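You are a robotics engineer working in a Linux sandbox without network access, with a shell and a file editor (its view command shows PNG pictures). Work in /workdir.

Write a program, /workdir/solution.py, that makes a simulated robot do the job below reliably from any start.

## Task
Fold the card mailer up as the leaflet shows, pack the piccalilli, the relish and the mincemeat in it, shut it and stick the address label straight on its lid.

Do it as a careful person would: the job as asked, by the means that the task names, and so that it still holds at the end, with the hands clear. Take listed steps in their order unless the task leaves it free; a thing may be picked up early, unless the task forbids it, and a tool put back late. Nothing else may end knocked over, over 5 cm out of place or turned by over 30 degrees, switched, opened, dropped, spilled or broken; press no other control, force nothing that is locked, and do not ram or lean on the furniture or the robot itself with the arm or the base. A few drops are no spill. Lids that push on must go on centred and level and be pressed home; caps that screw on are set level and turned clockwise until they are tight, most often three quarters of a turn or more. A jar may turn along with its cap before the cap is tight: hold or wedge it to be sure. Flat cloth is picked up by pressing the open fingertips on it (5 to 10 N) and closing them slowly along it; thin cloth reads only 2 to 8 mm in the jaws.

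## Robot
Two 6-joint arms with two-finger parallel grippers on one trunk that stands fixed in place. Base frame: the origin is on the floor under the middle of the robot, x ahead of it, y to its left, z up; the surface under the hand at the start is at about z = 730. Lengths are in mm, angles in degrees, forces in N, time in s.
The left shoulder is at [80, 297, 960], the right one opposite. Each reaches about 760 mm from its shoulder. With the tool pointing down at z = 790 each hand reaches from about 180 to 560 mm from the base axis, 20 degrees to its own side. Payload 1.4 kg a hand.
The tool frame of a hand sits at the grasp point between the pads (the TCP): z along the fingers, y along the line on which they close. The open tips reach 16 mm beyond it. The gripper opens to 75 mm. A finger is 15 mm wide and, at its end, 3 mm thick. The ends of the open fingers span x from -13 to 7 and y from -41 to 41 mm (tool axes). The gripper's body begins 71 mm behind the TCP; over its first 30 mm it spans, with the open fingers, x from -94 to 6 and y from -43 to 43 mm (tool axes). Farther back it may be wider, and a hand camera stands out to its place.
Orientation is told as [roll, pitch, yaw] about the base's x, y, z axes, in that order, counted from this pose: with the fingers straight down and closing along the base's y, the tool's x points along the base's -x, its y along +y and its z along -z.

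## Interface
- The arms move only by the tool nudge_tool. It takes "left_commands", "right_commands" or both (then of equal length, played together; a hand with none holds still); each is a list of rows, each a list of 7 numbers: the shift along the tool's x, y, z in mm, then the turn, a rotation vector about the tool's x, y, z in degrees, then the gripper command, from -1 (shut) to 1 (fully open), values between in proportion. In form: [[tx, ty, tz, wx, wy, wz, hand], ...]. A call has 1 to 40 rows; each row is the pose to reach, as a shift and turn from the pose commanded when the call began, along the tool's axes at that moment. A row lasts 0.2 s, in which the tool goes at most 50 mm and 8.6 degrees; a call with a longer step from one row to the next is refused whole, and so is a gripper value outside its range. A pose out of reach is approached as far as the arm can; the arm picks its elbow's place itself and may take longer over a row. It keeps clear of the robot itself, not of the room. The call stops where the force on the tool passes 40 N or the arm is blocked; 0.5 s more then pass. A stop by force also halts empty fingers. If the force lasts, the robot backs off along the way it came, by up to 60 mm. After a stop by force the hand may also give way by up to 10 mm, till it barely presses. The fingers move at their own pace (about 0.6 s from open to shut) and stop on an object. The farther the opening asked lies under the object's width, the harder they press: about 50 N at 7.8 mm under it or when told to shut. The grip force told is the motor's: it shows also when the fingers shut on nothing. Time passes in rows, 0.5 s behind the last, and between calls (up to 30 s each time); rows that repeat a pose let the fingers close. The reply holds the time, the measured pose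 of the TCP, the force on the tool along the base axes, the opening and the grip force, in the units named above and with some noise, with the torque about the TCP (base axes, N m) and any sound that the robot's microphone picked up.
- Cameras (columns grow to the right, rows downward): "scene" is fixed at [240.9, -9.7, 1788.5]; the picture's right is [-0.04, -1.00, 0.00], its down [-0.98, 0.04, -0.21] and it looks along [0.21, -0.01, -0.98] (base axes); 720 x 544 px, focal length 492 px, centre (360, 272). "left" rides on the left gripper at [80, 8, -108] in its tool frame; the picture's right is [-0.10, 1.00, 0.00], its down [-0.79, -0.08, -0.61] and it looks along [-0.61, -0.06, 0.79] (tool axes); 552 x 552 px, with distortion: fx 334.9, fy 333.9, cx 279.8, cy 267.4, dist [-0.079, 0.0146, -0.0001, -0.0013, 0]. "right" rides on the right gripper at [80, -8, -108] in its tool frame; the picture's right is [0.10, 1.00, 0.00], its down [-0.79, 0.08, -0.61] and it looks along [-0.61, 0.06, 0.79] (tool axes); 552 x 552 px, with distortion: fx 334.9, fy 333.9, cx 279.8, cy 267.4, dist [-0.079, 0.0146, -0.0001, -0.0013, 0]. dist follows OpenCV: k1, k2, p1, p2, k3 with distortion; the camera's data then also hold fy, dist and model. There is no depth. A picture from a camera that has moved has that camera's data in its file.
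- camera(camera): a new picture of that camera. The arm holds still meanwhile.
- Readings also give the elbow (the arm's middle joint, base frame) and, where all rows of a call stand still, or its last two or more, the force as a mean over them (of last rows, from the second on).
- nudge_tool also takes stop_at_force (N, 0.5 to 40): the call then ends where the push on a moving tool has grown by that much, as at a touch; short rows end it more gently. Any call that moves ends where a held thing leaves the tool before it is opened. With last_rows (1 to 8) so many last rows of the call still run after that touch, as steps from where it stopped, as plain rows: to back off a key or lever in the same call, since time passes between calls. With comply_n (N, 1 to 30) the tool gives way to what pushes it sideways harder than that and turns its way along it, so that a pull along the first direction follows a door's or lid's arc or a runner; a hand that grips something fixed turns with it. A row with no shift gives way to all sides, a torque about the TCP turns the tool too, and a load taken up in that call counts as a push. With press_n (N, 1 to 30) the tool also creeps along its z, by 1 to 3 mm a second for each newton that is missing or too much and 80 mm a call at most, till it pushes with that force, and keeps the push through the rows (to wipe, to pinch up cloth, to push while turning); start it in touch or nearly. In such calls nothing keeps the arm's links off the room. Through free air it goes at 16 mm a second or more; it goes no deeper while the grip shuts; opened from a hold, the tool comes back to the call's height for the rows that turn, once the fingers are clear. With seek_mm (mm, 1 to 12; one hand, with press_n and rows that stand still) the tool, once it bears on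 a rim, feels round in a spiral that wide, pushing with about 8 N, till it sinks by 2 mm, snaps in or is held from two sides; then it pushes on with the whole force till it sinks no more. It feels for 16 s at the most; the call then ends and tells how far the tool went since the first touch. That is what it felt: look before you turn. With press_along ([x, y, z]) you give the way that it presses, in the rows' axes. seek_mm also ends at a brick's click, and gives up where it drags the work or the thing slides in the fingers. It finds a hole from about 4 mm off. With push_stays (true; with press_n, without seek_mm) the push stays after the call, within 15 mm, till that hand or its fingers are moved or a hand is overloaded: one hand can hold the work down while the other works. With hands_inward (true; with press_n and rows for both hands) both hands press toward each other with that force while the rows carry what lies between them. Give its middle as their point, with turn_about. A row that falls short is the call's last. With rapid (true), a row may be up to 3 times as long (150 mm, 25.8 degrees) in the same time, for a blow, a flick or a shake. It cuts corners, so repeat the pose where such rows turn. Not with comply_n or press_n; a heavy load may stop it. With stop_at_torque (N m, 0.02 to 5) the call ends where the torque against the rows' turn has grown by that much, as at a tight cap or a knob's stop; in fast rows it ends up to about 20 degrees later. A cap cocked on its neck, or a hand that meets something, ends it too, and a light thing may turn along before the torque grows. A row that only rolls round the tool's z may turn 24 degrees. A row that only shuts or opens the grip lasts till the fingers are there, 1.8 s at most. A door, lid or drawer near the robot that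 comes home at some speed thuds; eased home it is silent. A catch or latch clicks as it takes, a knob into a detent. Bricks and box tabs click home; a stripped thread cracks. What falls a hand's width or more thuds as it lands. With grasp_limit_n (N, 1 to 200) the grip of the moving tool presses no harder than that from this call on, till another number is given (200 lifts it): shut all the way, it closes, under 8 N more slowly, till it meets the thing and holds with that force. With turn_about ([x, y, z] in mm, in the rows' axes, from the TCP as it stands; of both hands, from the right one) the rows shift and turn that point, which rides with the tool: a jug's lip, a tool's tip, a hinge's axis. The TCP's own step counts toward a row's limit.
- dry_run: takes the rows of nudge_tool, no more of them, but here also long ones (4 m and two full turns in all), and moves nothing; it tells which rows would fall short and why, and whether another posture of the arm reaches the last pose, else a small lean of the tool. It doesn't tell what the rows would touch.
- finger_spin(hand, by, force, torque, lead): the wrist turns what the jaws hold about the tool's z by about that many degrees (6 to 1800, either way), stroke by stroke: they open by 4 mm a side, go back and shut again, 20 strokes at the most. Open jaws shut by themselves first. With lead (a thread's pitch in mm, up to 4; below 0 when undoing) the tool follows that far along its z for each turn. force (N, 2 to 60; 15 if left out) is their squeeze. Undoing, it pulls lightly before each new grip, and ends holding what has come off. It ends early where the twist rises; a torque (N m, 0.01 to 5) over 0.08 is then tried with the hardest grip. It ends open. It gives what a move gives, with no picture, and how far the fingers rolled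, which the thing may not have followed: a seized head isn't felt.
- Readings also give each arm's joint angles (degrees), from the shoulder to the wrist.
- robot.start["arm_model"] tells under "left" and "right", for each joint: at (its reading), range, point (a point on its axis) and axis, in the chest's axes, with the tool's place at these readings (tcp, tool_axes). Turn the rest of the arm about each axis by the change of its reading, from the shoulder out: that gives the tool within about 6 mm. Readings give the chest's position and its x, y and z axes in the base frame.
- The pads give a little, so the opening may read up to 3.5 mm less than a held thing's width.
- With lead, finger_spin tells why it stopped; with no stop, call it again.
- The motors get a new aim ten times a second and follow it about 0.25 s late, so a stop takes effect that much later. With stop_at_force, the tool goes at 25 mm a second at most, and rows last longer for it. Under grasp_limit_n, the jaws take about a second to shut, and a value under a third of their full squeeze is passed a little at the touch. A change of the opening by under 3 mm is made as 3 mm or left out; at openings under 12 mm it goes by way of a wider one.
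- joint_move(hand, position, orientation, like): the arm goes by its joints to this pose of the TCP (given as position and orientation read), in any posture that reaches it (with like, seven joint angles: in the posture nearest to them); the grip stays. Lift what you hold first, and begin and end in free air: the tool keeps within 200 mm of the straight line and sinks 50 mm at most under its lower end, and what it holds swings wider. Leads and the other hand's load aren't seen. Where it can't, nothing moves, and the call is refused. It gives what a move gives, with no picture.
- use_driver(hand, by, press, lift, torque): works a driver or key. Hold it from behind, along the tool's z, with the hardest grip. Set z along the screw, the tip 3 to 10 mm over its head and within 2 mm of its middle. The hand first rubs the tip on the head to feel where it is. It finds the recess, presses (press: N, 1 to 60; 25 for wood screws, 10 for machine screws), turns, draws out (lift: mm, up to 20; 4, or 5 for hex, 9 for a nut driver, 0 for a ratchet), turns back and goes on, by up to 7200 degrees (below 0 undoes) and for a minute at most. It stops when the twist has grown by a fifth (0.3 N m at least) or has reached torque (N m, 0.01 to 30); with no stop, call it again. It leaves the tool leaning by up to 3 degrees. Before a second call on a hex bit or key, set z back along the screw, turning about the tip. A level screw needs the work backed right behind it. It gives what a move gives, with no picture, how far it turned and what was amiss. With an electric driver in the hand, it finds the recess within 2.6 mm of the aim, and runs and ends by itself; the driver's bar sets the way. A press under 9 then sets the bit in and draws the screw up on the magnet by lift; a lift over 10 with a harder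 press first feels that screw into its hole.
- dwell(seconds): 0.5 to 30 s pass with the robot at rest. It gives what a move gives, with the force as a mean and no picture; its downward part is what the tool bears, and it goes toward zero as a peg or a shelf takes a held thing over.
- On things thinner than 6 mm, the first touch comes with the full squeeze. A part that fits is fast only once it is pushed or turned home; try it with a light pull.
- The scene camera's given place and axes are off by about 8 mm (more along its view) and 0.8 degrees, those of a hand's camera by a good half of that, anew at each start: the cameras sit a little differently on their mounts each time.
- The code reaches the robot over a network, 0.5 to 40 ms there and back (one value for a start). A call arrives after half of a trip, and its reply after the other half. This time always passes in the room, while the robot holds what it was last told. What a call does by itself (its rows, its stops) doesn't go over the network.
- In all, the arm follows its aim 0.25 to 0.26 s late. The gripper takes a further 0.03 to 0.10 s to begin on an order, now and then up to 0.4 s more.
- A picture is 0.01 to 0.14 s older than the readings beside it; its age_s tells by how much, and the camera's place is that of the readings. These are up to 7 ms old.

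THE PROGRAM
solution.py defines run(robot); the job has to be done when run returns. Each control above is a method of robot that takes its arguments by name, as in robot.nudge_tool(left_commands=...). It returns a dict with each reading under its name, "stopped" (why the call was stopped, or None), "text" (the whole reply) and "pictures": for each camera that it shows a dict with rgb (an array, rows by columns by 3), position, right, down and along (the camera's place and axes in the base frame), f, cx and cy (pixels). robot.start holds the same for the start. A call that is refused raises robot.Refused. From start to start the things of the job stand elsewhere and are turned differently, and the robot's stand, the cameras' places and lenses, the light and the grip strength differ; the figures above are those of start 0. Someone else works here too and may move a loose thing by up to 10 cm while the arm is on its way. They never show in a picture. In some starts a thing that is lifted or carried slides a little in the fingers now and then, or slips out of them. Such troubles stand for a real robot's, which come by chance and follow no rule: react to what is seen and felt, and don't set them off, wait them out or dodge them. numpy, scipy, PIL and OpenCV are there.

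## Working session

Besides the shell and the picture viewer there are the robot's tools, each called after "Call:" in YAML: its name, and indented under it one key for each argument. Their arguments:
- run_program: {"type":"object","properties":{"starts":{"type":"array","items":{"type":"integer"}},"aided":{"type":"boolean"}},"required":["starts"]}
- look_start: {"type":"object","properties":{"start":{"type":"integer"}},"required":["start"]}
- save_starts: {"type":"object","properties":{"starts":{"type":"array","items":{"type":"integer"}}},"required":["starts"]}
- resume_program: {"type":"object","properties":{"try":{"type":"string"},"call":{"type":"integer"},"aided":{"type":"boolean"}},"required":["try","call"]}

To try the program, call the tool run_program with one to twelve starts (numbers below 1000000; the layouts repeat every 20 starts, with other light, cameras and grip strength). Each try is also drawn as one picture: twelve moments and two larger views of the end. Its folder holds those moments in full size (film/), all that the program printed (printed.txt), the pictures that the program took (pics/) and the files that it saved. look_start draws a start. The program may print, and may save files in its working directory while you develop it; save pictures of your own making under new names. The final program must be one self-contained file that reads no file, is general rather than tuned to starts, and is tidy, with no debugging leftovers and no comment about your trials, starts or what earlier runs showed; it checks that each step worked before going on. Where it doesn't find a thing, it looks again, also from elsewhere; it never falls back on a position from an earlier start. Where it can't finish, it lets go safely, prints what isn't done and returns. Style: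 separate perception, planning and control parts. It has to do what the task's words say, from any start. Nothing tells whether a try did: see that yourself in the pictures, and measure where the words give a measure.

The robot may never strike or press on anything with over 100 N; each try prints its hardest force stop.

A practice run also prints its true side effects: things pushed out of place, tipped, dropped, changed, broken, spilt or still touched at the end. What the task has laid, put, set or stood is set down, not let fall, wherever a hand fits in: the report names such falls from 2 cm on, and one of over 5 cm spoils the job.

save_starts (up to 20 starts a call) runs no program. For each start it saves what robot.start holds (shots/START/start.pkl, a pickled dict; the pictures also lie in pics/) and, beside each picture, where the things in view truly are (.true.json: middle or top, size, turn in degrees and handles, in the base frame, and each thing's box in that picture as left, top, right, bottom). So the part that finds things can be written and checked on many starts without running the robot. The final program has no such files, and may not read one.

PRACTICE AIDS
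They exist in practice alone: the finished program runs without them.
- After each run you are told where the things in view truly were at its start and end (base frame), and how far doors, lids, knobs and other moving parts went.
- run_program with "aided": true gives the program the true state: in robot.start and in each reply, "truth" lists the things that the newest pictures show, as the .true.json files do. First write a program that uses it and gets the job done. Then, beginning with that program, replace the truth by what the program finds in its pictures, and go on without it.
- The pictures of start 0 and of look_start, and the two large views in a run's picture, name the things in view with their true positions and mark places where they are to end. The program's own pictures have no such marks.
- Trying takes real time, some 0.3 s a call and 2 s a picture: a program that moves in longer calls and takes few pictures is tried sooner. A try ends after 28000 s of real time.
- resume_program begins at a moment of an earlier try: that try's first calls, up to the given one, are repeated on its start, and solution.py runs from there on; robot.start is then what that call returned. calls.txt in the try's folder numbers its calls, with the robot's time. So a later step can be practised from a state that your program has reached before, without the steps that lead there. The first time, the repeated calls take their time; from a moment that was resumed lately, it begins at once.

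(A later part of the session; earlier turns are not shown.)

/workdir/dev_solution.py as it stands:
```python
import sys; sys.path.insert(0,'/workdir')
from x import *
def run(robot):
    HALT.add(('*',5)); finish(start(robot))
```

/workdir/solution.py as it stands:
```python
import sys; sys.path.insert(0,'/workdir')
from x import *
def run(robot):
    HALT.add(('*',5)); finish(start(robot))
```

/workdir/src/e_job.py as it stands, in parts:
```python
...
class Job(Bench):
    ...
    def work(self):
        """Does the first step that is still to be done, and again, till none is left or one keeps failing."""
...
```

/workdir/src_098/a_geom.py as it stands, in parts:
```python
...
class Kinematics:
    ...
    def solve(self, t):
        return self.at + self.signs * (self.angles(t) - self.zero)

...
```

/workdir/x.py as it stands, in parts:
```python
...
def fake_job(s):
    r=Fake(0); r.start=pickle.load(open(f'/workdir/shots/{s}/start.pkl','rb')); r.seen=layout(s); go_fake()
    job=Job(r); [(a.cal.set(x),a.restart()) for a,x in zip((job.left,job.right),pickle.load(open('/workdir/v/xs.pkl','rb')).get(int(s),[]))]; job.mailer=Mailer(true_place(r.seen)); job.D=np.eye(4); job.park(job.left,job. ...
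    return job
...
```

```bash
cd /workdir && grep -n "class Calibration" -A150 src/b_see.py; cat lib.py
```

```text
189:class Calibration:
190-    """Where an arm's links truly are, given its readings and the side on which its joints' play lies.
191-
192-    The joints read wrongly by an offset, a sag and a play. The robot makes up for part of that by a shift and turn of
193-    its stand, which it puts in as one step of the joints, cut short where the arm is nearly stretched."""
194-
195-    GIVE = vec(0.065, 0.065, 0.065, 0.52, 0.52, 0.52)
196-    PRIOR = np.r_[[0] * 12, GIVE, -0.22, [-0.08] * 5, [0] * 6]
197-    SPREAD = np.r_[3.5, 3.5, 6, [0.4] * 3, 1, 0.6, 0.6, [2.7] * 3, 0.5 * GIVE, [0.06] * 6, [2.0] * 3, [0.3] * 3]
198-    STAND_BY_OFFSET = np.array([[5.15, 2.2, 5, 4.1, -1.4, -0.1, 3.2], [5.1, 0, 0, 0, -2.7, 0.6, 0], [0, 4.5, 3.3, -0.6, 0.3, 0, 2.3],
199-                                [0] * 7, [0, -0.64, -0.48, 0, 0, 0, -0.84], [1.03, 0, 0, 0, -0.23, 0, 0]])
200-    LONGEST_STEP = 8.7
201-    PIVOT = pose(None, (350, 0, 780))
202-    FINGER_ENDS = (vec(4.5, -38.5, 16.5), vec(4.5, 38.5, 16.5))
203-
204-    def __init__(self, kin, mount):
205-        self.kin, self.given_mount = kin, mount
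206-        self.forget()
207-
208-    def forget(self):
209-        self.sightings, self.ends = [], None
210-        self.set(self.PRIOR)
211-
212-    def set(self, x):
213-        side = np.sign(self.kin.base[1])
214-        self.x = x
215-        self.mount = self.given_mount @ twist(x[:6])
216-        self.offset, self.sag, self.play = x[6:12], x[12:18], x[18:24]
217-        self.stand = x[24:] + self.STAND_BY_OFFSET @ np.r_[self.offset, 1] * (1, side, 1, side, 1, side)
218-
219-    def stand_step(self, q):
220-        tool, points, axes = self.kin.chain(q)
221-        at = tool[..., :3, 3]
222-        rates = np.concatenate([np.radians(np.cross(axes, at[..., None, :] - points)), axes], -1).swapaxes(-1, -2)
223-        moved = apply(self.PIVOT @ twist(self.stand) @ inverse(self.PIVOT), at)
224-        wanted = np.concatenate([moved - at, np.broadcast_to(self.stand[3:], at.shape)], -1)
225-        step = np.linalg.solve(rates + 1e-9 * np.eye(6), wanted[..., None])[..., 0]
226-        return step / np.maximum(np.abs(step).max(-1, keepdims=True) / self.LONGEST_STEP, 1)
227-
228-    def link_angles(self, q, lead, weight=None):
229-        weight = self.kin.weight(q) if weight is None else weight
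230-        return q + self.stand_step(q) + self.offset + self.sag * weight + self.play * lead
231-
232-    def motor_angles(self, links, lead):
233-        q = links - self.offset - self.stand_step(links)
234-        weight = self.kin.weight(q)
235-        for _ in range(4):
236-            q = q + links - self.link_angles(q, lead, weight)
237-        return q
238-
239-    def slack(self, links):
240-        """Degrees to the nearest limit of a motor, roughly."""
241-        return self.kin.slack(links - self.offset - self.stand_step(links))
242-
243-    def add(self, view, q, lead, blank):
244-        """Takes in a picture of the flat blank; tells whether the blank was found in it."""
245-        seen, _ = find_blank(view, blank[2, 3], blank[:2, 3], 70, np.arange(-10, 10.1, 2.5) + yaw_of(blank))
246-        fit = fit_camera_to_blank(view, np.eye(4), inverse(seen) @ view.pose)
247-        if fit is None or len(fit[1]) < 70 or np.std(fit[4]) > 0.45:
248-            return False
249-        camera, points, pixels, normals, misfit = fit
250-        slopes = np.array([np.sum((view.project(points, camera @ twist(step)) - pixels) * normals, 1) - misfit
251-                           for step in 0.01 * np.eye(6)]).T / 0.01
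252-        doubt = np.linalg.inv(slopes.T @ slopes * 375 / len(points)) + np.diag([0.09] * 3 + [0.0025] * 3)
253-        self.sightings.append((q, lead, self.kin.weight(q), inverse(camera), np.linalg.cholesky(np.linalg.inv(doubt)).T))
254-        return True
255-
256-    def misfit(self, blank):
257-        """By how many times their doubt the sightings, and then the fingers' ends, are off."""
258-        q, lead, weight, seen, scales = map(np.array, zip(*self.sightings))
259-        gaps = seen @ inverse(blank) @ self.kin.forward(self.link_angles(q, lead, weight)) @ self.mount
260-        parts = [scale @ untwist(gap) for scale, gap in zip(scales, gaps)]
261-        if self.ends is not None:
262-            view, pixels = self.ends
263-            parts.append((view.project(np.array(self.FINGER_ENDS), self.mount) - pixels).ravel() / 0.25)
264-        return np.concatenate(parts)
265-
266-    def cost(self, x, blank):
267-        self.set(x)
268-        misfit = self.misfit(blank)
269-        return np.r_[misfit / (1 + (misfit / 3) ** 2) ** 0.25, (x - self.PRIOR) / self.SPREAD]
270-
271-    def agreeing(self, blank):
272-        """How many of the sightings fit a blank that lies here."""
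273-        return np.sum(np.abs(self.misfit(blank)[:6 * len(self.sightings)]).reshape(-1, 6).max(1) < 8)
274-
275-
276-def yaw_of(t):
277-    return math.degrees(math.atan2(t[1, 0], t[0, 0]))
278-
279-
280-def calibrate(calibrations, blank):
281-    """Fits the hands' calibrations to their sightings; returns the blank's pose that goes with them."""
282-    size = len(Calibration.PRIOR)
283-
284-    def placed(x):
285-        return blank @ flat_pose(*x[:3])
286-
287-    def misfit(x):
288-        return np.concatenate([x[:3] / (25, 25, 2)] + [c.cost(x[3 + i * size:3 + (i + 1) * size], placed(x))
289-                                                       for i, c in enumerate(calibrations)])
290-
291-    x = least_squares(misfit, np.r_[0, 0, 0, np.tile(Calibration.PRIOR, 2)], max_nfev=40,
292-                      x_scale=np.r_[25, 25, 2, np.tile(Calibration.SPREAD, 2)], ftol=1e-4).x
293-    misfit(x)
294-    return placed(x)
import glob
for _f in sorted(glob.glob('/workdir/src/*.py')): exec(compile(open(_f).read(),_f,'exec'))
np.set_printoptions(suppress=True,precision=1,linewidth=200)
```

```bash
cd /workdir && cat > t.py <<'E'
import x
from x import *
def tp(arm,cost,*paths):
    pass
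lib.trace_plan=tp
cur=['']
lib.trace_step=lambda job,name: cur.__setitem__(0,name)
old=x.fake_send
worst={}
def fs(self,commands,**o):
    old(self,commands,**o)
    for a,c in commands.items():
        q=a.kin.solve(np.array(c)); e=q[:,2].min()
        k=(cur[0],a.hand)
        lag=np.linalg.norm(a.lag/a.FRICTION)
        if e<20 or lag>5.5: print(k,'told elbow',round(e,1),'true',a.kin.solve(a.wanted).round(1),'q',a.q.round(1),'lag',round(lag,1), 'push',a.push) if (e<14 or (lag>5.5 and not a.push.any())) else None
x.fake_send=fs
Rig.anchor=lambda s,a: setattr(a,'unsure',False)
for s in map(int,sys.argv[1:]):
    job=fake_job(s); job.work()
E
export OMP_NUM_THREADS=1; (python t.py 0 | head -20 | cut -c1-200) & (python t.py 12 | head -20 | cut -c1-200 > v/t12.txt); wait; cat v/t12.txt
```

```text
('fold the right ears', 'right') told elbow 38.9 true [12.6 68.3 43.4 82.1 72.7 10.5] q [13.  72.3 35.5 87.3 73.4  7.5] lag 6.3 push [0. 0. 0.]
 NOTE label [-3.  3.  0.  0.  0.  0.]
('fold the left ears', 'left') told elbow 36.1 true [12.  70.8 38.4 84.7 72.8 29.9] q [11.5 73.4 33.4 88.2 72.2 28.6] lag 8.6 push [0. 0. 0.]
 NOTE label [-3.  3.  0.  0.  0.  0.]
```

```bash
cd /workdir && for d in runs/094_*; do echo $d $(grep END $d/log.txt | cut -c1-90); done; cat lg.sh st.sh; cmp solution.py dev_solution.py
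```

```text
runs/094_start304 END #585 t=1324 real=2055 [] M383,44,740 y-91 t0 bw=91 fw=89 lbe=89 lfe=90 lin=88 llw=90 l
runs/094_start305 END #388 t=793 real=1192 ['fold the left wall'] M362,0,740 y-91 t0 bw=80 fw=82 lbe=86 lfe=
runs/094_start306 END #168 t=404 real=497 ['draw the blank'] M379,-1,740 y-89 t0 bw=35 fw=80 [('323,312,758'
runs/094_start307 END #410 t=1018 real=1686 ['fold the right wall'] M368,-2,740 y-90 t0 bw=83 fw=81 lbe=89 l
runs/094_start308 END #614 t=1405 real=2216 [] M386,28,740 y-93 t0 bw=91 fw=89 lbe=89 lfe=90 lin=96 llw=91 l
runs/094_start309 END #578 t=1318 real=2029 [] M390,39,740 y-91 t0 bw=91 fw=89 lbe=89 lfe=90 lin=87 llw=90 l
runs/094_start310 END #697 t=1528 real=2463 [] M386,42,740 y-90 t0 bw=91 fw=89 lbe=90 lfe=90 lin=99 llw=90 l
runs/094_start311 END #447 t=1108 real=1849 ['fold the right wall'] M351,-30,740 y-90 t0 bw=80 fw=81 lbe=82
runs/094_start312 END #647 t=1429 real=2555 ['fold the left wall'] M373,-24,740 y-89 t0 bw=83 fw=80 lbe=84 l
runs/094_start313 END #740 t=1661 real=2564 [] M411,36,740 y-86 t0 bw=91 fw=89 lbe=89 lfe=89 lin=89 llw=90 l
runs/094_start314 END #720 t=1624 real=2486 [] M386,49,740 y-88 t0 bw=91 fw=89 lbe=89 lfe=90 lin=88 llw=89 l
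runs/094_start315
# usage: lg.sh run start [from-pattern] [to-pattern]
f=/workdir/runs/$(printf %03d $1)_start$2/log.txt
if [ -z "$3" ]; then grep -E "^STEP|^ SEE|PRINT|CRASH|HALT|^END|^ JAR|^ LABEL|NOTE|call " $f | sed -E 's/ real=.*//; s/^ SEE (#[0-9]+) .*\| err/ \1 e/; s/STEP //; s/ the / /g; s/nudge_tool //; s/; commanded pose.*//' | awk '/^ #/{printf "%s",$0;next}{printf "\n%s",$0}END{print ""}' | cut -c1-150
else sed -n "/$3/,/${4:-^END}/p" $f | grep -v "^   s " | cut -c1-140; fi
# usage: st.sh run start from [to]
sh /workdir/lg.sh $1 $2 "$3" "$4" | sed -E 's/ real=.*//; s/; the commanded.*//; s/nudge_tool//; s/ t=[0-9]+//; s/ M[-0-9,]+//' | cut -c1-110
```

Call:
run_program:
  starts: [305,306,307,311,312,315,316,317,318,319,320,321]
  aided: true

```text
start 305: the program ran to its end; ended at 1512 s after 666 calls; force stops 0; side effects: none; picture: runs/102_start305/film.png
truly, at the start (base frame, mm): card mailer middle [295.0, -37.0, 740.0], turned -91.0 degrees; piccalilli middle [271.0, 256.0, 758.0], turned -127.0 degrees; card mailer inside top [299.0, -37.0, 742.0], turned -91.0 degrees; relish middle [266.0, 326.0, 758.0], turned -175.0 degrees; mincemeat middle [476.0, 251.0, 758.0], turned -76.0 degrees; address label middle [407.0, -373.0, 814.0], turned -91.0 degrees; card mailer left inner wall middle [297.0, 139.0, 740.0], turned to -0.0 degrees (shut 90.0, open 0.0); card mailer left wall top middle [297.0, 110.0, 740.0], turned to -0.0 degrees (shut 90.0, open 0.0); card mailer front wall middle [217.0, -36.0, 740.0], turned to 0.0 degrees (shut 90.0, open 0.0); card mailer left back ear middle [373.0, 72.0, 740.0], turned to 0.0 degrees (shut 90.0, open 0.0); card mailer left outer wall middle [296.0, 81.0, 740.0],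 turned to 0.0 degrees (shut 90.0, open 0.0); card mailer right front ear middle [217.0, -146.0, 740.0], turned to -0.0 degrees (shut 90.0, open 0.0); card mailer right outer wall middle [293.0, -154.0, 740.0], turned to 0.0 degrees (shut 90.0, open 0.0); card mailer back wall middle [373.0, -38.0, 740.0], turned to -0.0 degrees (shut 90.0, open 0.0); parcel project board middle [362.0, -38.0, 734.0], turned -91.0 degrees; card mailer left lid wing middle [451.0, 60.0, 740.0], turned to 0.0 degrees (shut 90.0, open 0.0)
truly, at the end (base frame, mm): address label middle [390.0, 22.0, 793.0], turned -90.0 degrees; label feeder middle [459.0, -374.0, 776.0], turned -90.0 degrees; card mailer left wall top middle [387.0, 129.0, 793.0], turned to 90.5 degrees (shut 90.0, open 0.0); card mailer left outer wall middle [387.0, 132.0, 767.0], turned to 89.5 degrees (shut 90.0, open 0.0); card mailer left inner wall middle [387.0, 125.0, 768.0], turned to 88.7 degrees (shut 90.0, open 0.0)
truly, parts that move: card mailer left inner wall turns from 90 (shut) to 0 (open) degrees: -0 at the start, -0 to 109.7 on the way, 88.7 at the end; card mailer left wall top turns from 90 (shut) to 0 (open) degrees: -0 at the start, -0.2 to 99.2 on the way, 90.5 at the end; card mailer front wall turns from 90 (shut) to 0 (open) degrees: 0 at the start, 0 to 136.5 on the way, 89.3 at the end; card mailer left back ear turns from 90 (shut) to 0 (open) degrees: 0 at the start, -20.6 to 160.2 on the way, 89.4 at the end; card mailer left outer wall turns from 90 (shut) to 0 (open) degrees: 0 at the start, -1.5 to 90.5 on the way, 89.5 at the end; card mailer right front ear turns from 90 (shut) to 0 (open) degrees: -0 at the start, -3.9 to 158.9 on the way, 89.4 at the end; card mailer right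 outer wall turns from 90 (shut) to 0 (open) degrees: 0 at the start, 0 to 90.5 on the way, 89.5 at the end; card mailer back wall turns from 90 (shut) to 0 (open) degrees: -0 at the start, -0 to 152.7 on the way, 91.1 at the end
Could not pack the relish: the relish is not in the hand.

start 306: the program ran to its end; ended at 1241 s after 559 calls; force stops 0; side effects: none; picture: runs/102_start306/film.png
truly, at the start (base frame, mm): card mailer middle [386.0, -10.0, 740.0], turned -91.0 degrees; piccalilli middle [323.0, 312.0, 758.0], turned 46.0 degrees; card mailer inside top [390.0, -10.0, 742.0], turned -91.0 degrees; relish middle [481.0, 329.0, 758.0], turned -91.0 degrees; mincemeat middle [629.0, 330.0, 758.0], turned 54.0 degrees; address label middle [499.0, -346.0, 814.0], turned -91.0 degrees; card mailer left inner wall middle [387.0, 166.0, 740.0], turned to -0.0 degrees (shut 90.0, open 0.0); card mailer right front ear middle [308.0, -119.0, 740.0], turned to -0.0 degrees (shut 90.0, open 0.0); card mailer left wall top middle [387.0, 137.0, 740.0], turned to -0.0 degrees (shut 90.0, open 0.0); card mailer front wall middle [308.0, -9.0, 740.0], turned to 0.0 degrees (shut 90.0, open 0.0); card mailer left front ear middle [310.0, 100.0, 740.0], turned to -0.0 degrees (shut 90.0, open 0.0); card mailer left outer wall middle [387.0, 107.0, 740.0], turned to 0.0 degrees (shut 90.0, open 0.0); card mailer right outer wall middle [385.0, -128.0, 740.0], turned to 0.0 degrees (shut 90.0, open 0.0); card mailer right wall top middle [385.0, -158.0, 740.0], turned to -0.0 degrees (shut 90.0, open 0.0); card mailer right inner wall middle [384.0, -187.0, 740.0], turned to -0.0 degrees (shut 90.0, open 0.0); card mailer left back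 ear middle [463.0, 99.0, 740.0], turned to 0.0 degrees (shut 90.0, open 0.0)
truly, at the end (base frame, mm): address label middle [385.0, 10.0, 793.0], turned -88.0 degrees; label feeder middle [551.0, -347.0, 776.0], turned -90.0 degrees; card mailer left wall top middle [386.0, 122.0, 793.0], turned to 91.8 degrees (shut 90.0, open 0.0); card mailer left outer wall middle [386.0, 125.0, 767.0], turned to 89.5 degrees (shut 90.0, open 0.0); card mailer left inner wall middle [386.0, 118.0, 768.0], turned to 87.4 degrees (shut 90.0, open 0.0)
truly, parts that move: card mailer left inner wall turns from 90 (shut) to 0 (open) degrees: -0 at the start, -0 to 108.3 on the way, 87.4 at the end; card mailer right front ear turns from 90 (shut) to 0 (open) degrees: -0 at the start, -3.3 to 155.1 on the way, 89.4 at the end; card mailer left wall top turns from 90 (shut) to 0 (open) degrees: -0 at the start, -0.2 to 99.1 on the way, 91.8 at the end; card mailer front wall turns from 90 (shut) to 0 (open) degrees: 0 at the start, 0 to 136.1 on the way, 89.3 at the end; card mailer left front ear turns from 90 (shut) to 0 (open) degrees: -0 at the start, -3.3 to 164.7 on the way, 89.6 at the end; card mailer left outer wall turns from 90 (shut) to 0 (open) degrees: 0 at the start, -1.3 to 90.5 on the way, 89.5 at the end; card mailer right outer wall turns from 90 (shut) to 0 (open) degrees: 0 at the start, 0 to 90.5 on the way, 89.5 at the end; card mailer right wall top turns from 90 (shut) to 0 (open) degrees: -0 at the start, -0.2 to 99 on the way, 83.4 at the end

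start 307: the program ran to its end; ended at 1307 s after 579 calls; force stops 1, the hardest at 40 N; side effects: none; picture: runs/102_start307/film.png
truly, at the start (base frame, mm): card mailer middle [357.0, 18.0, 740.0], turned -90.0 degrees; piccalilli middle [330.0, 373.0, 758.0], turned 3.0 degrees; card mailer inside top [361.0, 18.0, 742.0], turned -90.0 degrees; relish middle [448.0, 358.0, 758.0], turned -90.0 degrees; mincemeat middle [534.0, 308.0, 758.0], turned -75.0 degrees; address label middle [474.0, -317.0, 814.0], turned -90.0 degrees; label feeder middle [526.0, -317.0, 776.0], turned -90.0 degrees; card mailer right inner wall middle [358.0, -159.0, 740.0], turned to -0.0 degrees (shut 90.0, open 0.0); card mailer right wall top middle [358.0, -130.0, 740.0], turned to -0.0 degrees (shut 90.0, open 0.0); card mailer right outer wall middle [358.0, -100.0, 740.0], turned to 0.0 degrees (shut 90.0, open 0.0); card mailer right front ear middle [281.0, -92.0, 740.0], turned to -0.0 degrees (shut 90.0, open 0.0); card mailer right back ear middle [434.0, -92.0, 740.0], turned to 0.0 degrees (shut 90.0, open 0.0); card mailer right lid wing middle [513.0, -80.0, 740.0], turned to 0.0 degrees (shut 90.0, open 0.0)
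truly, at the end (base frame, mm): address label middle [384.0, 19.0, 793.0], turned -91.0 degrees; label feeder middle [527.0, -317.0, 776.0], turned -90.0 degrees; card mailer left wall top middle [387.0, 127.0, 793.0], turned to 90.6 degrees (shut 90.0, open 0.0); card mailer left outer wall middle [387.0, 131.0, 767.0], turned to 89.5 degrees (shut 90.0, open 0.0); card mailer left inner wall middle [387.0, 124.0, 768.0], turned to 88.7 degrees (shut 90.0, open 0.0); card mailer left lid wing middle [387.0, 119.0, 772.0], turned to 91.6 degrees (shut 90.0, open 0.0)
truly, parts that move: card mailer right inner wall turns from 90 (shut) to 0 (open) degrees: -0 at the start, -0 to 107.5 on the way, 92.7 at the end; card mailer right wall top turns from 90 (shut) to 0 (open) degrees: -0 at the start, -0.1 to 98.9 on the way, 86.5 at the end; card mailer right outer wall turns from 90 (shut) to 0 (open) degrees: 0 at the start, 0 to 90.5 on the way, 89.5 at the end; card mailer right front ear turns from 90 (shut) to 0 (open) degrees: -0 at the start, -5.4 to 158.1 on the way, 89.4 at the end; card mailer right back ear turns from 90 (shut) to 0 (open) degrees: 0 at the start, -39.9 to 148 on the way, 89.4 at the end; card mailer right lid wing turns from 90 (shut) to 0 (open) degrees: 0 at the start, 0 to 156.6 on the way, 90.9 at the end; card mailer left inner wall turns from 90 (shut) to 0 (open) degrees: -0 at the start, -0 to 108.5 on the way, 88.7 at the end; card mailer left wall top turns from 90 (shut) to 0 (open) degrees: -0 at the start, -0.3 to 99.2 on the way, 90.6 at the end
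Could not pack the piccalilli: the piccalilli is no longer where it was.

start 311: the program ran to its end; ended at 1480 s after 679 calls; force stops 0; side effects: none; picture: runs/102_start311/film.png
truly, at the start (base frame, mm): card mailer middle [402.0, -32.0, 740.0], turned -91.0 degrees; piccalilli middle [368.0, 295.0, 758.0], turned 176.0 degrees; card mailer inside top [406.0, -32.0, 742.0], turned -91.0 degrees; relish middle [497.0, 307.0, 758.0], turned -91.0 degrees; mincemeat middle [634.0, 323.0, 758.0], turned -16.0 degrees; address label middle [514.0, -368.0, 814.0], turned -91.0 degrees; card mailer right inner wall middle [400.0, -208.0, 740.0], turned to -0.0 degrees (shut 90.0, open 0.0); label feeder middle [566.0, -369.0, 776.0], turned -91.0 degrees; card mailer right wall top middle [400.0, -179.0, 740.0], turned to -0.0 degrees (shut 90.0, open 0.0); card mailer right front ear middle [324.0, -141.0, 740.0], turned to -0.0 degrees (shut 90.0, open 0.0); card mailer right outer wall middle [400.0, -149.0, 740.0], turned to 0.0 degrees (shut 90.0, open 0.0); card mailer right back ear middle [477.0, -142.0, 740.0], turned to 0.0 degrees (shut 90.0, open 0.0)
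truly, at the end (base frame, mm): address label middle [388.0, 16.0, 793.0], turned -90.0 degrees; label feeder middle [566.0, -368.0, 776.0], turned -91.0 degrees; card mailer left wall top middle [387.0, 124.0, 793.0], turned to 90.7 degrees (shut 90.0, open 0.0); card mailer left outer wall middle [387.0, 127.0, 767.0], turned to 89.5 degrees (shut 90.0, open 0.0); card mailer left inner wall middle [387.0, 120.0, 768.0], turned to 88.6 degrees (shut 90.0, open 0.0)
truly, parts that move: card mailer right inner wall turns from 90 (shut) to 0 (open) degrees: -0 at the start, -0 to 109.5 on the way, 93.9 at the end; card mailer right wall top turns from 90 (shut) to 0 (open) degrees: -0 at the start, -0 to 99.3 on the way, 85.3 at the end; card mailer right front ear turns from 90 (shut) to 0 (open) degrees: -0 at the start, -7 to 167.1 on the way, 89.4 at the end; card mailer right outer wall turns from 90 (shut) to 0 (open) degrees: 0 at the start, 0 to 90.5 on the way, 89.5 at the end; card mailer right back ear turns from 90 (shut) to 0 (open) degrees: 0 at the start, -50.3 to 152.8 on the way, 89.4 at the end; card mailer left inner wall turns from 90 (shut) to 0 (open) degrees: -0 at the start, -0 to 109.5 on the way, 88.6 at the end; card mailer back wall turns from 90 (shut) to 0 (open) degrees: -0 at the start, -0 to 155.1 on the way, 91.1 at the end; card mailer left outer wall turns from 90 (shut) to 0 (open) degrees: 0 at the start, -2.7 to 90.5 on the way, 89.5 at the end
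Could not fold the left wall: the flap is caught between the fingers.
Could not pack the mincemeat: the mincemeat is not in the hand.

start 312: the program ran to its end; ended at 1371 s after 640 calls; force stops 0; side effects: none; picture: runs/102_start312/film.png
truly, at the start (base frame, mm): card mailer middle [445.0, -100.0, 740.0], turned -90.0 degrees; piccalilli middle [369.0, 154.0, 758.0], turned 127.0 degrees; card mailer inside top [449.0, -100.0, 742.0], turned -90.0 degrees; relish middle [446.0, 166.0, 758.0], turned -111.0 degrees; mincemeat middle [722.0, 193.0, 755.0], turned -115.0 degrees; address label middle [561.0, -435.0, 814.0], turned -90.0 degrees; card mailer right front ear middle [368.0, -210.0, 740.0], turned to -0.0 degrees (shut 90.0, open 0.0); card mailer front wall middle [367.0, -100.0, 740.0], turned to 0.0 degrees (shut 90.0, open 0.0); card mailer left front ear middle [368.0, 10.0, 740.0], turned to -0.0 degrees (shut 90.0, open 0.0); card mailer right outer wall middle [445.0, -218.0, 740.0], turned to 0.0 degrees (shut 90.0, open 0.0); card mailer left inner wall middle [445.0, 76.0, 740.0], turned to -0.0 degrees (shut 90.0, open 0.0); card mailer right wall top middle [445.0, -247.0, 740.0], turned to -0.0 degrees (shut 90.0, open 0.0); card mailer left wall top middle [445.0, 47.0, 740.0], turned to -0.0 degrees (shut 90.0, open 0.0); card mailer right inner wall middle [445.0, -276.0, 740.0], turned to -0.0 degrees (shut 90.0, open 0.0); card mailer left outer wall middle [445.0, 17.0, 740.0], turned to 0.0 degrees (shut 90.0, open 0.0); card mailer right back ear middle [522.0, -210.0, 740.0], turned to 0.0 degrees (shut 90.0, open 0.0)
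truly, at the end (base frame, mm): address label middle [387.0, 14.0, 793.0], turned -90.0 degrees; label feeder middle [613.0, -436.0, 776.0], turned -90.0 degrees; card mailer left wall top middle [387.0, 126.0, 794.0], turned to 90.3 degrees (shut 90.0, open 0.0); card mailer left outer wall middle [387.0, 130.0, 767.0], turned to 89.5 degrees (shut 90.0, open 0.0); card mailer left lid wing middle [388.0, 118.0, 772.0], turned to 91.1 degrees (shut 90.0, open 0.0)
truly, parts that move: card mailer right front ear turns from 90 (shut) to 0 (open) degrees: -0 at the start, -0.9 to 166.1 on the way, 89.4 at the end; card mailer front wall turns from 90 (shut) to 0 (open) degrees: 0 at the start, 0 to 134.7 on the way, 89.3 at the end; card mailer left front ear turns from 90 (shut) to 0 (open) degrees: -0 at the start, -0.9 to 170.1 on the way, 89.4 at the end; card mailer right outer wall turns from 90 (shut) to 0 (open) degrees: 0 at the start, 0 to 90.5 on the way, 89.5 at the end; card mailer left inner wall turns from 90 (shut) to 0 (open) degrees: -0 at the start, -0 to 107.8 on the way, 88.9 at the end; card mailer right wall top turns from 90 (shut) to 0 (open) degrees: -0 at the start, -0 to 99.1 on the way, 84.6 at the end; card mailer left wall top turns from 90 (shut) to 0 (open) degrees: -0 at the start, -0.3 to 99.2 on the way, 90.3 at the end; card mailer right inner wall turns from 90 (shut) to 0 (open) degrees: -0 at the start, -0 to 107.1 on the way, 94.6 at the end
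Could not move the relish aside: the relish is no longer where it was.

start 315: the program ran to its end; ended at 1738 s after 776 calls; force stops 0; side effects: none; picture: runs/102_start315/film.png
truly, at the start (base frame, mm): card mailer middle [401.0, 22.0, 740.0], turned -91.0 degrees; piccalilli middle [306.0, 264.0, 758.0], turned 97.0 degrees; card mailer inside top [405.0, 22.0, 742.0], turned -91.0 degrees; relish middle [340.0, 346.0, 758.0], turned 78.0 degrees; mincemeat middle [582.0, 310.0, 758.0], turned -76.0 degrees; address label middle [513.0, -314.0, 814.0], turned -91.0 degrees; label feeder middle [565.0, -315.0, 776.0], turned -91.0 degrees; card mailer right inner wall middle [399.0, -154.0, 740.0], turned to -0.0 degrees (shut 90.0, open 0.0); card mailer right wall top middle [399.0, -125.0, 740.0], turned to -0.0 degrees (shut 90.0, open 0.0); card mailer right front ear middle [323.0, -86.0, 740.0], turned to -0.0 degrees (shut 90.0, open 0.0); card mailer right outer wall middle [400.0, -95.0, 740.0], turned to 0.0 degrees (shut 90.0, open 0.0); card mailer right back ear middle [476.0, -88.0, 740.0], turned to 0.0 degrees (shut 90.0, open 0.0); card mailer left inner wall middle [404.0, 199.0, 740.0], turned to -0.0 degrees (shut 90.0, open 0.0)
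truly, at the end (base frame, mm): address label middle [397.0, 15.0, 794.0], turned -87.0 degrees; label feeder middle [566.0, -315.0, 776.0], turned -89.0 degrees; card mailer left wall top middle [386.0, 127.0, 794.0], turned to 90.1 degrees (shut 90.0, open 0.0); card mailer left outer wall middle [386.0, 130.0, 767.0], turned to 89.5 degrees (shut 90.0, open 0.0); card mailer left inner wall middle [386.0, 123.0, 768.0], turned to 89.1 degrees (shut 90.0, open 0.0); card mailer left lid wing middle [387.0, 118.0, 772.0], turned to 91.7 degrees (shut 90.0, open 0.0)
truly, parts that move: card mailer right inner wall turns from 90 (shut) to 0 (open) degrees: -0 at the start, -0 to 108.5 on the way, 94 at the end; card mailer right wall top turns from 90 (shut) to 0 (open) degrees: -0 at the start, -0 to 98.9 on the way, 85.1 at the end; card mailer right front ear turns from 90 (shut) to 0 (open) degrees: -0 at the start, -2.7 to 166.2 on the way, 89.4 at the end; card mailer right outer wall turns from 90 (shut) to 0 (open) degrees: 0 at the start, 0 to 90.5 on the way, 89.5 at the end; card mailer right back ear turns from 90 (shut) to 0 (open) degrees: 0 at the start, -41 to 155.7 on the way, 89.4 at the end; card mailer left inner wall turns from 90 (shut) to 0 (open) degrees: -0 at the start, -0 to 107.8 on the way, 89.1 at the end; card mailer left wall top turns from 90 (shut) to 0 (open) degrees: -0 at the start, -0.3 to 99.4 on the way, 90.1 at the end; card mailer left front ear turns from 90 (shut) to 0 (open) degrees: -0 at the start, -2.7 to 163.6 on the way, 89.4 at the end

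start 316: the program ran to its end; ended at 347 s after 150 calls; force stops 0; side effects: none; picture: runs/102_start316/film.png
truly, at the start (base frame, mm): card mailer middle [285.0, -53.0, 740.0], turned -90.0 degrees; piccalilli middle [245.0, 297.0, 758.0], turned 142.0 degrees; card mailer inside top [289.0, -53.0, 742.0], turned -90.0 degrees; relish middle [209.0, 186.0, 758.0], turned 102.0 degrees; mincemeat middle [515.0, 282.0, 758.0], turned 1.0 degrees; address label middle [399.0, -389.0, 814.0], turned -90.0 degrees; card mailer front wall middle [208.0, -53.0, 740.0], turned to 0.0 degrees (shut 90.0, open 0.0); card mailer back wall middle [364.0, -54.0, 740.0], turned to -0.0 degrees (shut 90.0, open 0.0); parcel project board middle [352.0, -54.0, 734.0], turned -90.0 degrees; card mailer right outer wall middle [285.0, -171.0, 740.0], turned to 0.0 degrees (shut 90.0, open 0.0); card mailer left inner wall middle [287.0, 123.0, 740.0], turned to -0.0 degrees (shut 90.0, open 0.0); card mailer right front ear middle [208.0, -163.0, 740.0], turned to -0.0 degrees (shut 90.0, open 0.0); card mailer right back ear middle [361.0, -164.0, 740.0], turned to 0.0 degrees (shut 90.0, open 0.0); card mailer left wall top middle [286.0, 94.0, 740.0], turned to -0.0 degrees (shut 90.0, open 0.0); card mailer right wall top middle [284.0, -201.0, 740.0], turned to -0.0 degrees (shut 90.0, open 0.0); card mailer left outer wall middle [286.0, 64.0, 740.0], turned to 0.0 degrees (shut 90.0, open 0.0)
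truly, at the end (base frame, mm): card mailer middle [349.0, -55.0, 740.0], turned -90.0 degrees; piccalilli middle [245.0, 297.0, 758.0], turned 142.0 degrees; card mailer inside top [353.0, -55.0, 742.0], turned -90.0 degrees; relish middle [347.0, 316.0, 758.0], turned 142.0 degrees; mincemeat middle [515.0, 282.0, 758.0], turned 1.0 degrees; address label middle [399.0, -389.0, 814.0], turned -90.0 degrees; card mailer left wall top middle [349.0, 92.0, 741.0], turned to 0.0 degrees (shut 90.0, open 0.0); card mailer left inner wall middle [349.0, 121.0, 741.0], turned to 0.0 degrees (shut 90.0, open 0.0); card mailer right wall top middle [349.0, -202.0, 741.0], turned to 0.0 degrees (shut 90.0, open 0.0); card mailer right inner wall middle [349.0, -231.0, 741.0], turned to 0.0 degrees (shut 90.0, open 0.0); card mailer left outer wall middle [349.0, 62.0, 741.0], turned to 0.0 degrees (shut 90.0, open 0.0); card mailer right outer wall middle [349.0, -173.0, 741.0], turned to 0.0 degrees (shut 90.0, open 0.0); card mailer left back ear middle [425.0, 55.0, 741.0], turned to 0.0 degrees (shut 90.0, open 0.0); card mailer right back ear middle [425.0, -165.0, 741.0], turned to 0.0 degrees (shut 90.0, open 0.0); card mailer left front ear middle [272.0, 55.0, 741.0], turned to 0.0 degrees (shut 90.0, open 0.0); card mailer right front ear middle [272.0, -165.0, 741.0], turned to 0.1 degrees (shut 90.0, open 0.0)
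truly, parts that move: card mailer front wall turns from 90 (shut) to 0 (open) degrees: 0 at the start, -0.1 to 0.2 on the way, 0 at the end; card mailer back wall turns from 90 (shut) to 0 (open) degrees: -0 at the start, -0 to -0 on the way, -0 at the end; card mailer right outer wall turns from 90 (shut) to 0 (open) degrees: 0 at the start, 0 to 0.1 on the way, 0 at the end; card mailer left inner wall turns from 90 (shut) to 0 (open) degrees: -0 at the start, -0 to -0 on the way, 0 at the end; card mailer right front ear turns from 90 (shut) to 0 (open) degrees: -0 at the start, -0 to 0.1 on the way, 0.1 at the end; card mailer right back ear turns from 90 (shut) to 0 (open) degrees: 0 at the start, 0 to 0 on the way, 0 at the end; card mailer left wall top turns from 90 (shut) to 0 (open) degrees: -0 at the start, -0 to -0 on the way, 0 at the end; card mailer right wall top turns from 90 (shut) to 0 (open) degrees: -0 at the start, -0 to -0 on the way, 0 at the end

start 317: the program ran to its end; ended at 1495 s after 675 calls; force stops 0; side effects: none; picture: runs/102_start317/film.png
truly, at the start (base frame, mm): card mailer middle [386.0, 6.0, 740.0], turned -89.0 degrees; piccalilli middle [308.0, 261.0, 758.0], turned -16.0 degrees; card mailer inside top [390.0, 6.0, 742.0], turned -89.0 degrees; relish middle [486.0, 203.0, 758.0], turned 110.0 degrees; mincemeat middle [657.0, 334.0, 755.0], turned -104.0 degrees; address label middle [507.0, -327.0, 814.0], turned -89.0 degrees; card mailer right front ear middle [311.0, -105.0, 740.0], turned to -0.0 degrees (shut 90.0, open 0.0); card mailer left inner wall middle [383.0, 182.0, 740.0], turned to -0.0 degrees (shut 90.0, open 0.0); card mailer left wall top middle [384.0, 153.0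, 740.0], turned to -0.0 degrees (shut 90.0, open 0.0); card mailer right outer wall middle [388.0, -112.0, 740.0], turned to 0.0 degrees (shut 90.0, open 0.0); card mailer left outer wall middle [384.0, 123.0, 740.0], turned to 0.0 degrees (shut 90.0, open 0.0); card mailer left front ear middle [308.0, 114.0, 740.0], turned to -0.0 degrees (shut 90.0, open 0.0); card mailer right wall top middle [388.0, -141.0, 740.0], turned to -0.0 degrees (shut 90.0, open 0.0); card mailer front wall middle [308.0, 5.0, 740.0], turned to 0.0 degrees (shut 90.0, open 0.0); card mailer right inner wall middle [389.0, -170.0, 740.0], turned to -0.0 degrees (shut 90.0, open 0.0); card mailer left back ear middle [461.0, 117.0, 740.0], turned to 0.0 degrees (shut 90.0, open 0.0)
truly, at the end (base frame, mm): address label middle [382.0, 18.0, 793.0], turned -91.0 degrees; label feeder middle [559.0, -326.0, 776.0], turned -89.0 degrees; card mailer left wall top middle [387.0, 128.0, 793.0], turned to 91.3 degrees (shut 90.0, open 0.0); card mailer left outer wall middle [387.0, 131.0, 767.0], turned to 89.5 degrees (shut 90.0, open 0.0); card mailer left inner wall middle [387.0, 124.0, 768.0], turned to 87.9 degrees (shut 90.0, open 0.0); card mailer left lid wing middle [388.0, 119.0, 772.0], turned to 90.7 degrees (shut 90.0, open 0.0)
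truly, parts that move: card mailer right front ear turns from 90 (shut) to 0 (open) degrees: -0 at the start, -3.5 to 160.8 on the way, 89.4 at the end; card mailer left inner wall turns from 90 (shut) to 0 (open) degrees: -0 at the start, -0 to 109.4 on the way, 87.9 at the end; card mailer left wall top turns from 90 (shut) to 0 (open) degrees: -0 at the start, -0.3 to 99.4 on the way, 91.3 at the end; card mailer right outer wall turns from 90 (shut) to 0 (open) degrees: 0 at the start, 0 to 90.6 on the way, 89.5 at the end; card mailer left outer wall turns from 90 (shut) to 0 (open) degrees: 0 at the start, -1.3 to 90.5 on the way, 89.5 at the end; card mailer left front ear turns from 90 (shut) to 0 (open) degrees: -0 at the start, -3.5 to 163.1 on the way, 89.6 at the end; card mailer right wall top turns from 90 (shut) to 0 (open) degrees: -0 at the start, -0.1 to 97.7 on the way, 83.4 at the end; card mailer front wall turns from 90 (shut) to 0 (open) degrees: 0 at the start, 0 to 136.3 on the way, 89.3 at the end

start 318: the program ran to its end; ended at 1515 s after 683 calls; force stops 1, the hardest at 43 N; side effects: none; picture: runs/102_start318/film.png
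truly, at the start (base frame, mm): card mailer middle [342.0, -103.0, 740.0], turned -91.0 degrees; piccalilli middle [247.0, 82.0, 758.0], turned -139.0 degrees; card mailer inside top [346.0, -103.0, 742.0], turned -91.0 degrees; relish middle [355.0, 170.0, 758.0], turned 42.0 degrees; mincemeat middle [577.0, 227.0, 758.0], turned 164.0 degrees; address label middle [454.0, -439.0, 814.0], turned -91.0 degrees; card mailer right front ear middle [264.0, -212.0, 740.0], turned to -0.0 degrees (shut 90.0, open 0.0); card mailer front wall middle [264.0, -102.0, 740.0], turned to 0.0 degrees (shut 90.0, open 0.0); card mailer right outer wall middle [341.0, -220.0, 740.0], turned to 0.0 degrees (shut 90.0, open 0.0); card mailer right wall top middle [340.0, -250.0, 740.0], turned to -0.0 degrees (shut 90.0, open 0.0); card mailer right inner wall middle [340.0, -279.0, 740.0], turned to -0.0 degrees (shut 90.0, open 0.0); card mailer right back ear middle [417.0, -213.0, 740.0], turned to 0.0 degrees (shut 90.0, open 0.0); card mailer back wall middle [420.0, -104.0, 740.0], turned to -0.0 degrees (shut 90.0, open 0.0); parcel project board middle [409.0, -104.0, 734.0], turned -91.0 degrees; card mailer left front ear middle [266.0, 8.0, 740.0], turned to -0.0 degrees (shut 90.0, open 0.0); card mailer left outer wall middle [343.0, 15.0, 740.0], turned to 0.0 degrees (shut 90.0, open 0.0)
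truly, at the end (base frame, mm): address label middle [388.0, 14.0, 793.0], turned -90.0 degrees; label feeder middle [507.0, -440.0, 776.0], turned -90.0 degrees; card mailer left wall top middle [390.0, 125.0, 794.0], turned to 90.1 degrees (shut 90.0, open 0.0); card mailer left outer wall middle [390.0, 128.0, 767.0], turned to 89.5 degrees (shut 90.0, open 0.0)
truly, parts that move: card mailer right front ear turns from 90 (shut) to 0 (open) degrees: -0 at the start, -3 to 154.7 on the way, 89.4 at the end; card mailer front wall turns from 90 (shut) to 0 (open) degrees: 0 at the start, 0 to 136 on the way, 89.3 at the end; card mailer right outer wall turns from 90 (shut) to 0 (open) degrees: 0 at the start, 0 to 90.5 on the way, 89.5 at the end; card mailer right wall top turns from 90 (shut) to 0 (open) degrees: -0 at the start, -0 to 99.3 on the way, 89.6 at the end; card mailer right inner wall turns from 90 (shut) to 0 (open) degrees: -0 at the start, -0 to 107 on the way, 89.6 at the end; card mailer right back ear turns from 90 (shut) to 0 (open) degrees: 0 at the start, -46.3 to 150.9 on the way, 89.4 at the end; card mailer back wall turns from 90 (shut) to 0 (open) degrees: -0 at the start, -0 to 153.9 on the way, 91.2 at the end; card mailer left front ear turns from 90 (shut) to 0 (open) degrees: -0 at the start, -3 to 161.5 on the way, 89.5 at the end

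start 319: the program ran to its end; ended at 1524 s after 691 calls; force stops 0; side effects: none; picture: runs/102_start319/film.png
truly, at the start (base frame, mm): card mailer middle [349.0, -146.0, 740.0], turned -91.0 degrees; piccalilli middle [315.0, 107.0, 758.0], turned -44.0 degrees; card mailer inside top [353.0, -146.0, 742.0], turned -91.0 degrees; relish middle [324.0, 216.0, 758.0], turned 76.0 degrees; mincemeat middle [626.0, 152.0, 756.0], turned 11.0 degrees; address label middle [461.0, -482.0, 814.0], turned -91.0 degrees; card mailer right outer wall middle [347.0, -264.0, 740.0], turned to 0.0 degrees (shut 90.0, open 0.0); card mailer front wall middle [271.0, -145.0, 740.0], turned to 0.0 degrees (shut 90.0, open 0.0); card mailer right front ear middle [271.0, -255.0, 740.0], turned to -0.0 degrees (shut 90.0, open 0.0); card mailer right wall top middle [347.0, -293.0, 740.0], turned to -0.0 degrees (shut 90.0, open 0.0); card mailer back wall middle [427.0, -147.0, 740.0], turned to -0.0 degrees (shut 90.0, open 0.0); card mailer right back ear middle [424.0, -257.0, 740.0], turned to 0.0 degrees (shut 90.0, open 0.0); parcel project board middle [416.0, -147.0, 734.0], turned -91.0 degrees; card mailer right inner wall middle [347.0, -322.0, 740.0], turned to -0.0 degrees (shut 90.0, open 0.0); card mailer left outer wall middle [350.0, -29.0, 740.0], turned to 0.0 degrees (shut 90.0, open 0.0); card mailer right lid wing middle [503.0, -247.0, 740.0], turned to 0.0 degrees (shut 90.0, open 0.0)
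truly, at the end (base frame, mm): address label middle [391.0, 19.0, 793.0], turned -86.0 degrees; label feeder middle [514.0, -485.0, 776.0], turned -89.0 degrees; card mailer left wall top middle [385.0, 126.0, 793.0], turned to 91.5 degrees (shut 90.0, open 0.0); card mailer left outer wall middle [385.0, 129.0, 767.0], turned to 89.5 degrees (shut 90.0, open 0.0); card mailer left inner wall middle [385.0, 122.0, 768.0], turned to 87.7 degrees (shut 90.0, open 0.0); card mailer left lid wing middle [386.0, 118.0, 772.0], turned to 90.8 degrees (shut 90.0, open 0.0); parcel project board middle [416.0, -147.0, 734.0], turned -91.0 degrees
truly, parts that move: card mailer right outer wall turns from 90 (shut) to 0 (open) degrees: 0 at the start, 0 to 90.6 on the way, 89.5 at the end; card mailer front wall turns from 90 (shut) to 0 (open) degrees: 0 at the start, 0 to 136.9 on the way, 89.3 at the end; card mailer right front ear turns from 90 (shut) to 0 (open) degrees: -0 at the start, -4.7 to 162.4 on the way, 89.4 at the end; card mailer right wall top turns from 90 (shut) to 0 (open) degrees: -0 at the start, -0 to 98.6 on the way, 86.5 at the end; card mailer back wall turns from 90 (shut) to 0 (open) degrees: -0 at the start, -0 to 153.4 on the way, 91.1 at the end; card mailer right back ear turns from 90 (shut) to 0 (open) degrees: 0 at the start, -44.8 to 160.7 on the way, 89.4 at the end; card mailer right inner wall turns from 90 (shut) to 0 (open) degrees: -0 at the start, -0 to 108.5 on the way, 92.7 at the end; card mailer left outer wall turns from 90 (shut) to 0 (open) degrees: 0 at the start, -4.8 to 90.6 on the way, 89.5 at the end
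Could not stick the label on: the label is not in the hand.

start 320: the program ran to its end; ended at 1286 s after 588 calls; force stops 0; side effects: none; picture: runs/102_start320/film.png
truly, at the start (base frame, mm): card mailer middle [388.0, 18.0, 740.0], turned -90.0 degrees; piccalilli middle [343.0, 281.0, 758.0], turned -60.0 degrees; card mailer inside top [392.0, 18.0, 742.0], turned -90.0 degrees; relish middle [478.0, 359.0, 758.0], turned -90.0 degrees; mincemeat middle [662.0, 334.0, 755.0], turned 23.0 degrees; address label middle [506.0, -316.0, 814.0], turned -90.0 degrees; label feeder middle [558.0, -316.0, 776.0], turned -90.0 degrees; card mailer right inner wall middle [389.0, -158.0, 740.0], turned to -0.0 degrees (shut 90.0, open 0.0); card mailer right wall top middle [389.0, -129.0, 740.0], turned to -0.0 degrees (shut 90.0, open 0.0); card mailer right front ear middle [312.0, -92.0, 740.0], turned to -0.0 degrees (shut 90.0, open 0.0); card mailer right outer wall middle [389.0, -99.0, 740.0], turned to 0.0 degrees (shut 90.0, open 0.0); card mailer right back ear middle [466.0, -91.0, 740.0], turned to 0.0 degrees (shut 90.0, open 0.0)
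truly, at the end (base frame, mm): address label middle [385.0, 17.0, 793.0], turned -93.0 degrees; label feeder middle [560.0, -317.0, 776.0], turned -89.0 degrees; card mailer left wall top middle [385.0, 125.0, 793.0], turned to 91.0 degrees (shut 90.0, open 0.0); card mailer left outer wall middle [385.0, 128.0, 767.0], turned to 89.5 degrees (shut 90.0, open 0.0); card mailer left inner wall middle [385.0, 121.0, 768.0], turned to 88.2 degrees (shut 90.0, open 0.0); card mailer left lid wing middle [386.0, 116.0, 772.0], turned to 90.5 degrees (shut 90.0, open 0.0)
truly, parts that move: card mailer right inner wall turns from 90 (shut) to 0 (open) degrees: -0 at the start, -0 to 107.7 on the way, 91.1 at the end; card mailer right wall top turns from 90 (shut) to 0 (open) degrees: -0 at the start, -0.1 to 99.1 on the way, 88.1 at the end; card mailer right front ear turns from 90 (shut) to 0 (open) degrees: -0 at the start, -2.2 to 161.6 on the way, 89.4 at the end; card mailer right outer wall turns from 90 (shut) to 0 (open) degrees: 0 at the start, 0 to 90.5 on the way, 89.5 at the end; card mailer right back ear turns from 90 (shut) to 0 (open) degrees: 0 at the start, -40.4 to 156.8 on the way, 89.4 at the end; card mailer left inner wall turns from 90 (shut) to 0 (open) degrees: -0 at the start, -0 to 108.4 on the way, 88.2 at the end; card mailer left wall top turns from 90 (shut) to 0 (open) degrees: -0 at the start, -0.3 to 99.3 on the way, 91 at the end; card mailer left front ear turns from 90 (shut) to 0 (open) degrees: -0 at the start, -2.2 to 159.8 on the way, 89.4 at the end

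start 321: the program ran to its end; ended at 1384 s after 610 calls; force stops 0; side effects: none; picture: runs/102_start321/film.png
truly, at the start (base frame, mm): card mailer middle [290.0, -125.0, 740.0], turned -90.0 degrees; piccalilli middle [212.0, 118.0, 758.0], turned -69.0 degrees; card mailer inside top [294.0, -125.0, 742.0], turned -90.0 degrees; relish middle [216.0, 194.0, 758.0], turned 151.0 degrees; mincemeat middle [531.0, 205.0, 758.0], turned 2.0 degrees; address label middle [408.0, -460.0, 814.0], turned -90.0 degrees; card mailer left inner wall middle [289.0, 51.0, 740.0], turned to -0.0 degrees (shut 90.0, open 0.0); card mailer left wall top middle [290.0, 22.0, 740.0], turned to -0.0 degrees (shut 90.0, open 0.0); card mailer left outer wall middle [290.0, -8.0, 740.0], turned to 0.0 degrees (shut 90.0, open 0.0); card mailer left back ear middle [366.0, -15.0, 740.0], turned to 0.0 degrees (shut 90.0, open 0.0); card mailer right outer wall middle [291.0, -243.0, 740.0], turned to 0.0 degrees (shut 90.0, open 0.0); card mailer right back ear middle [367.0, -235.0, 740.0], turned to 0.0 degrees (shut 90.0, open 0.0); card mailer right wall top middle [291.0, -273.0, 740.0], turned to -0.0 degrees (shut 90.0, open 0.0); card mailer right inner wall middle [291.0, -302.0, 740.0], turned to -0.0 degrees (shut 90.0, open 0.0); card mailer left front ear middle [213.0, -16.0, 740.0], turned to -0.0 degrees (shut 90.0, open 0.0); card mailer back wall middle [368.0, -125.0, 740.0], turned to -0.0 degrees (shut 90.0, open 0.0)
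truly, at the end (base frame, mm): address label middle [381.0, 21.0, 793.0], turned -84.0 degrees; label feeder middle [461.0, -461.0, 776.0], turned -88.0 degrees; card mailer left wall top middle [384.0, 128.0, 793.0], turned to 91.8 degrees (shut 90.0, open 0.0); card mailer left outer wall middle [384.0, 131.0, 767.0], turned to 89.5 degrees (shut 90.0, open 0.0); card mailer left inner wall middle [384.0, 124.0, 768.0], turned to 87.4 degrees (shut 90.0, open 0.0); card mailer left lid wing middle [384.0, 119.0, 772.0], turned to 90.4 degrees (shut 90.0, open 0.0)
truly, parts that move: card mailer left inner wall turns from 90 (shut) to 0 (open) degrees: -0 at the start, -0 to 102.8 on the way, 87.4 at the end; card mailer left wall top turns from 90 (shut) to 0 (open) degrees: -0 at the start, -0.2 to 99.2 on the way, 91.8 at the end; card mailer left outer wall turns from 90 (shut) to 0 (open) degrees: 0 at the start, -1.7 to 90.5 on the way, 89.5 at the end; card mailer left back ear turns from 90 (shut) to 0 (open) degrees: 0 at the start, -20.1 to 162 on the way, 89.4 at the end; card mailer right outer wall turns from 90 (shut) to 0 (open) degrees: 0 at the start, 0 to 90.5 on the way, 89.5 at the end; card mailer right back ear turns from 90 (shut) to 0 (open) degrees: 0 at the start, -41.4 to 160.2 on the way, 89.4 at the end; card mailer right wall top turns from 90 (shut) to 0 (open) degrees: -0 at the start, -0 to 98.1 on the way, 85.5 at the end; card mailer right inner wall turns from 90 (shut) to 0 (open) degrees: -0 at the start, -0 to 106.1 on the way, 93.7 at the end
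```

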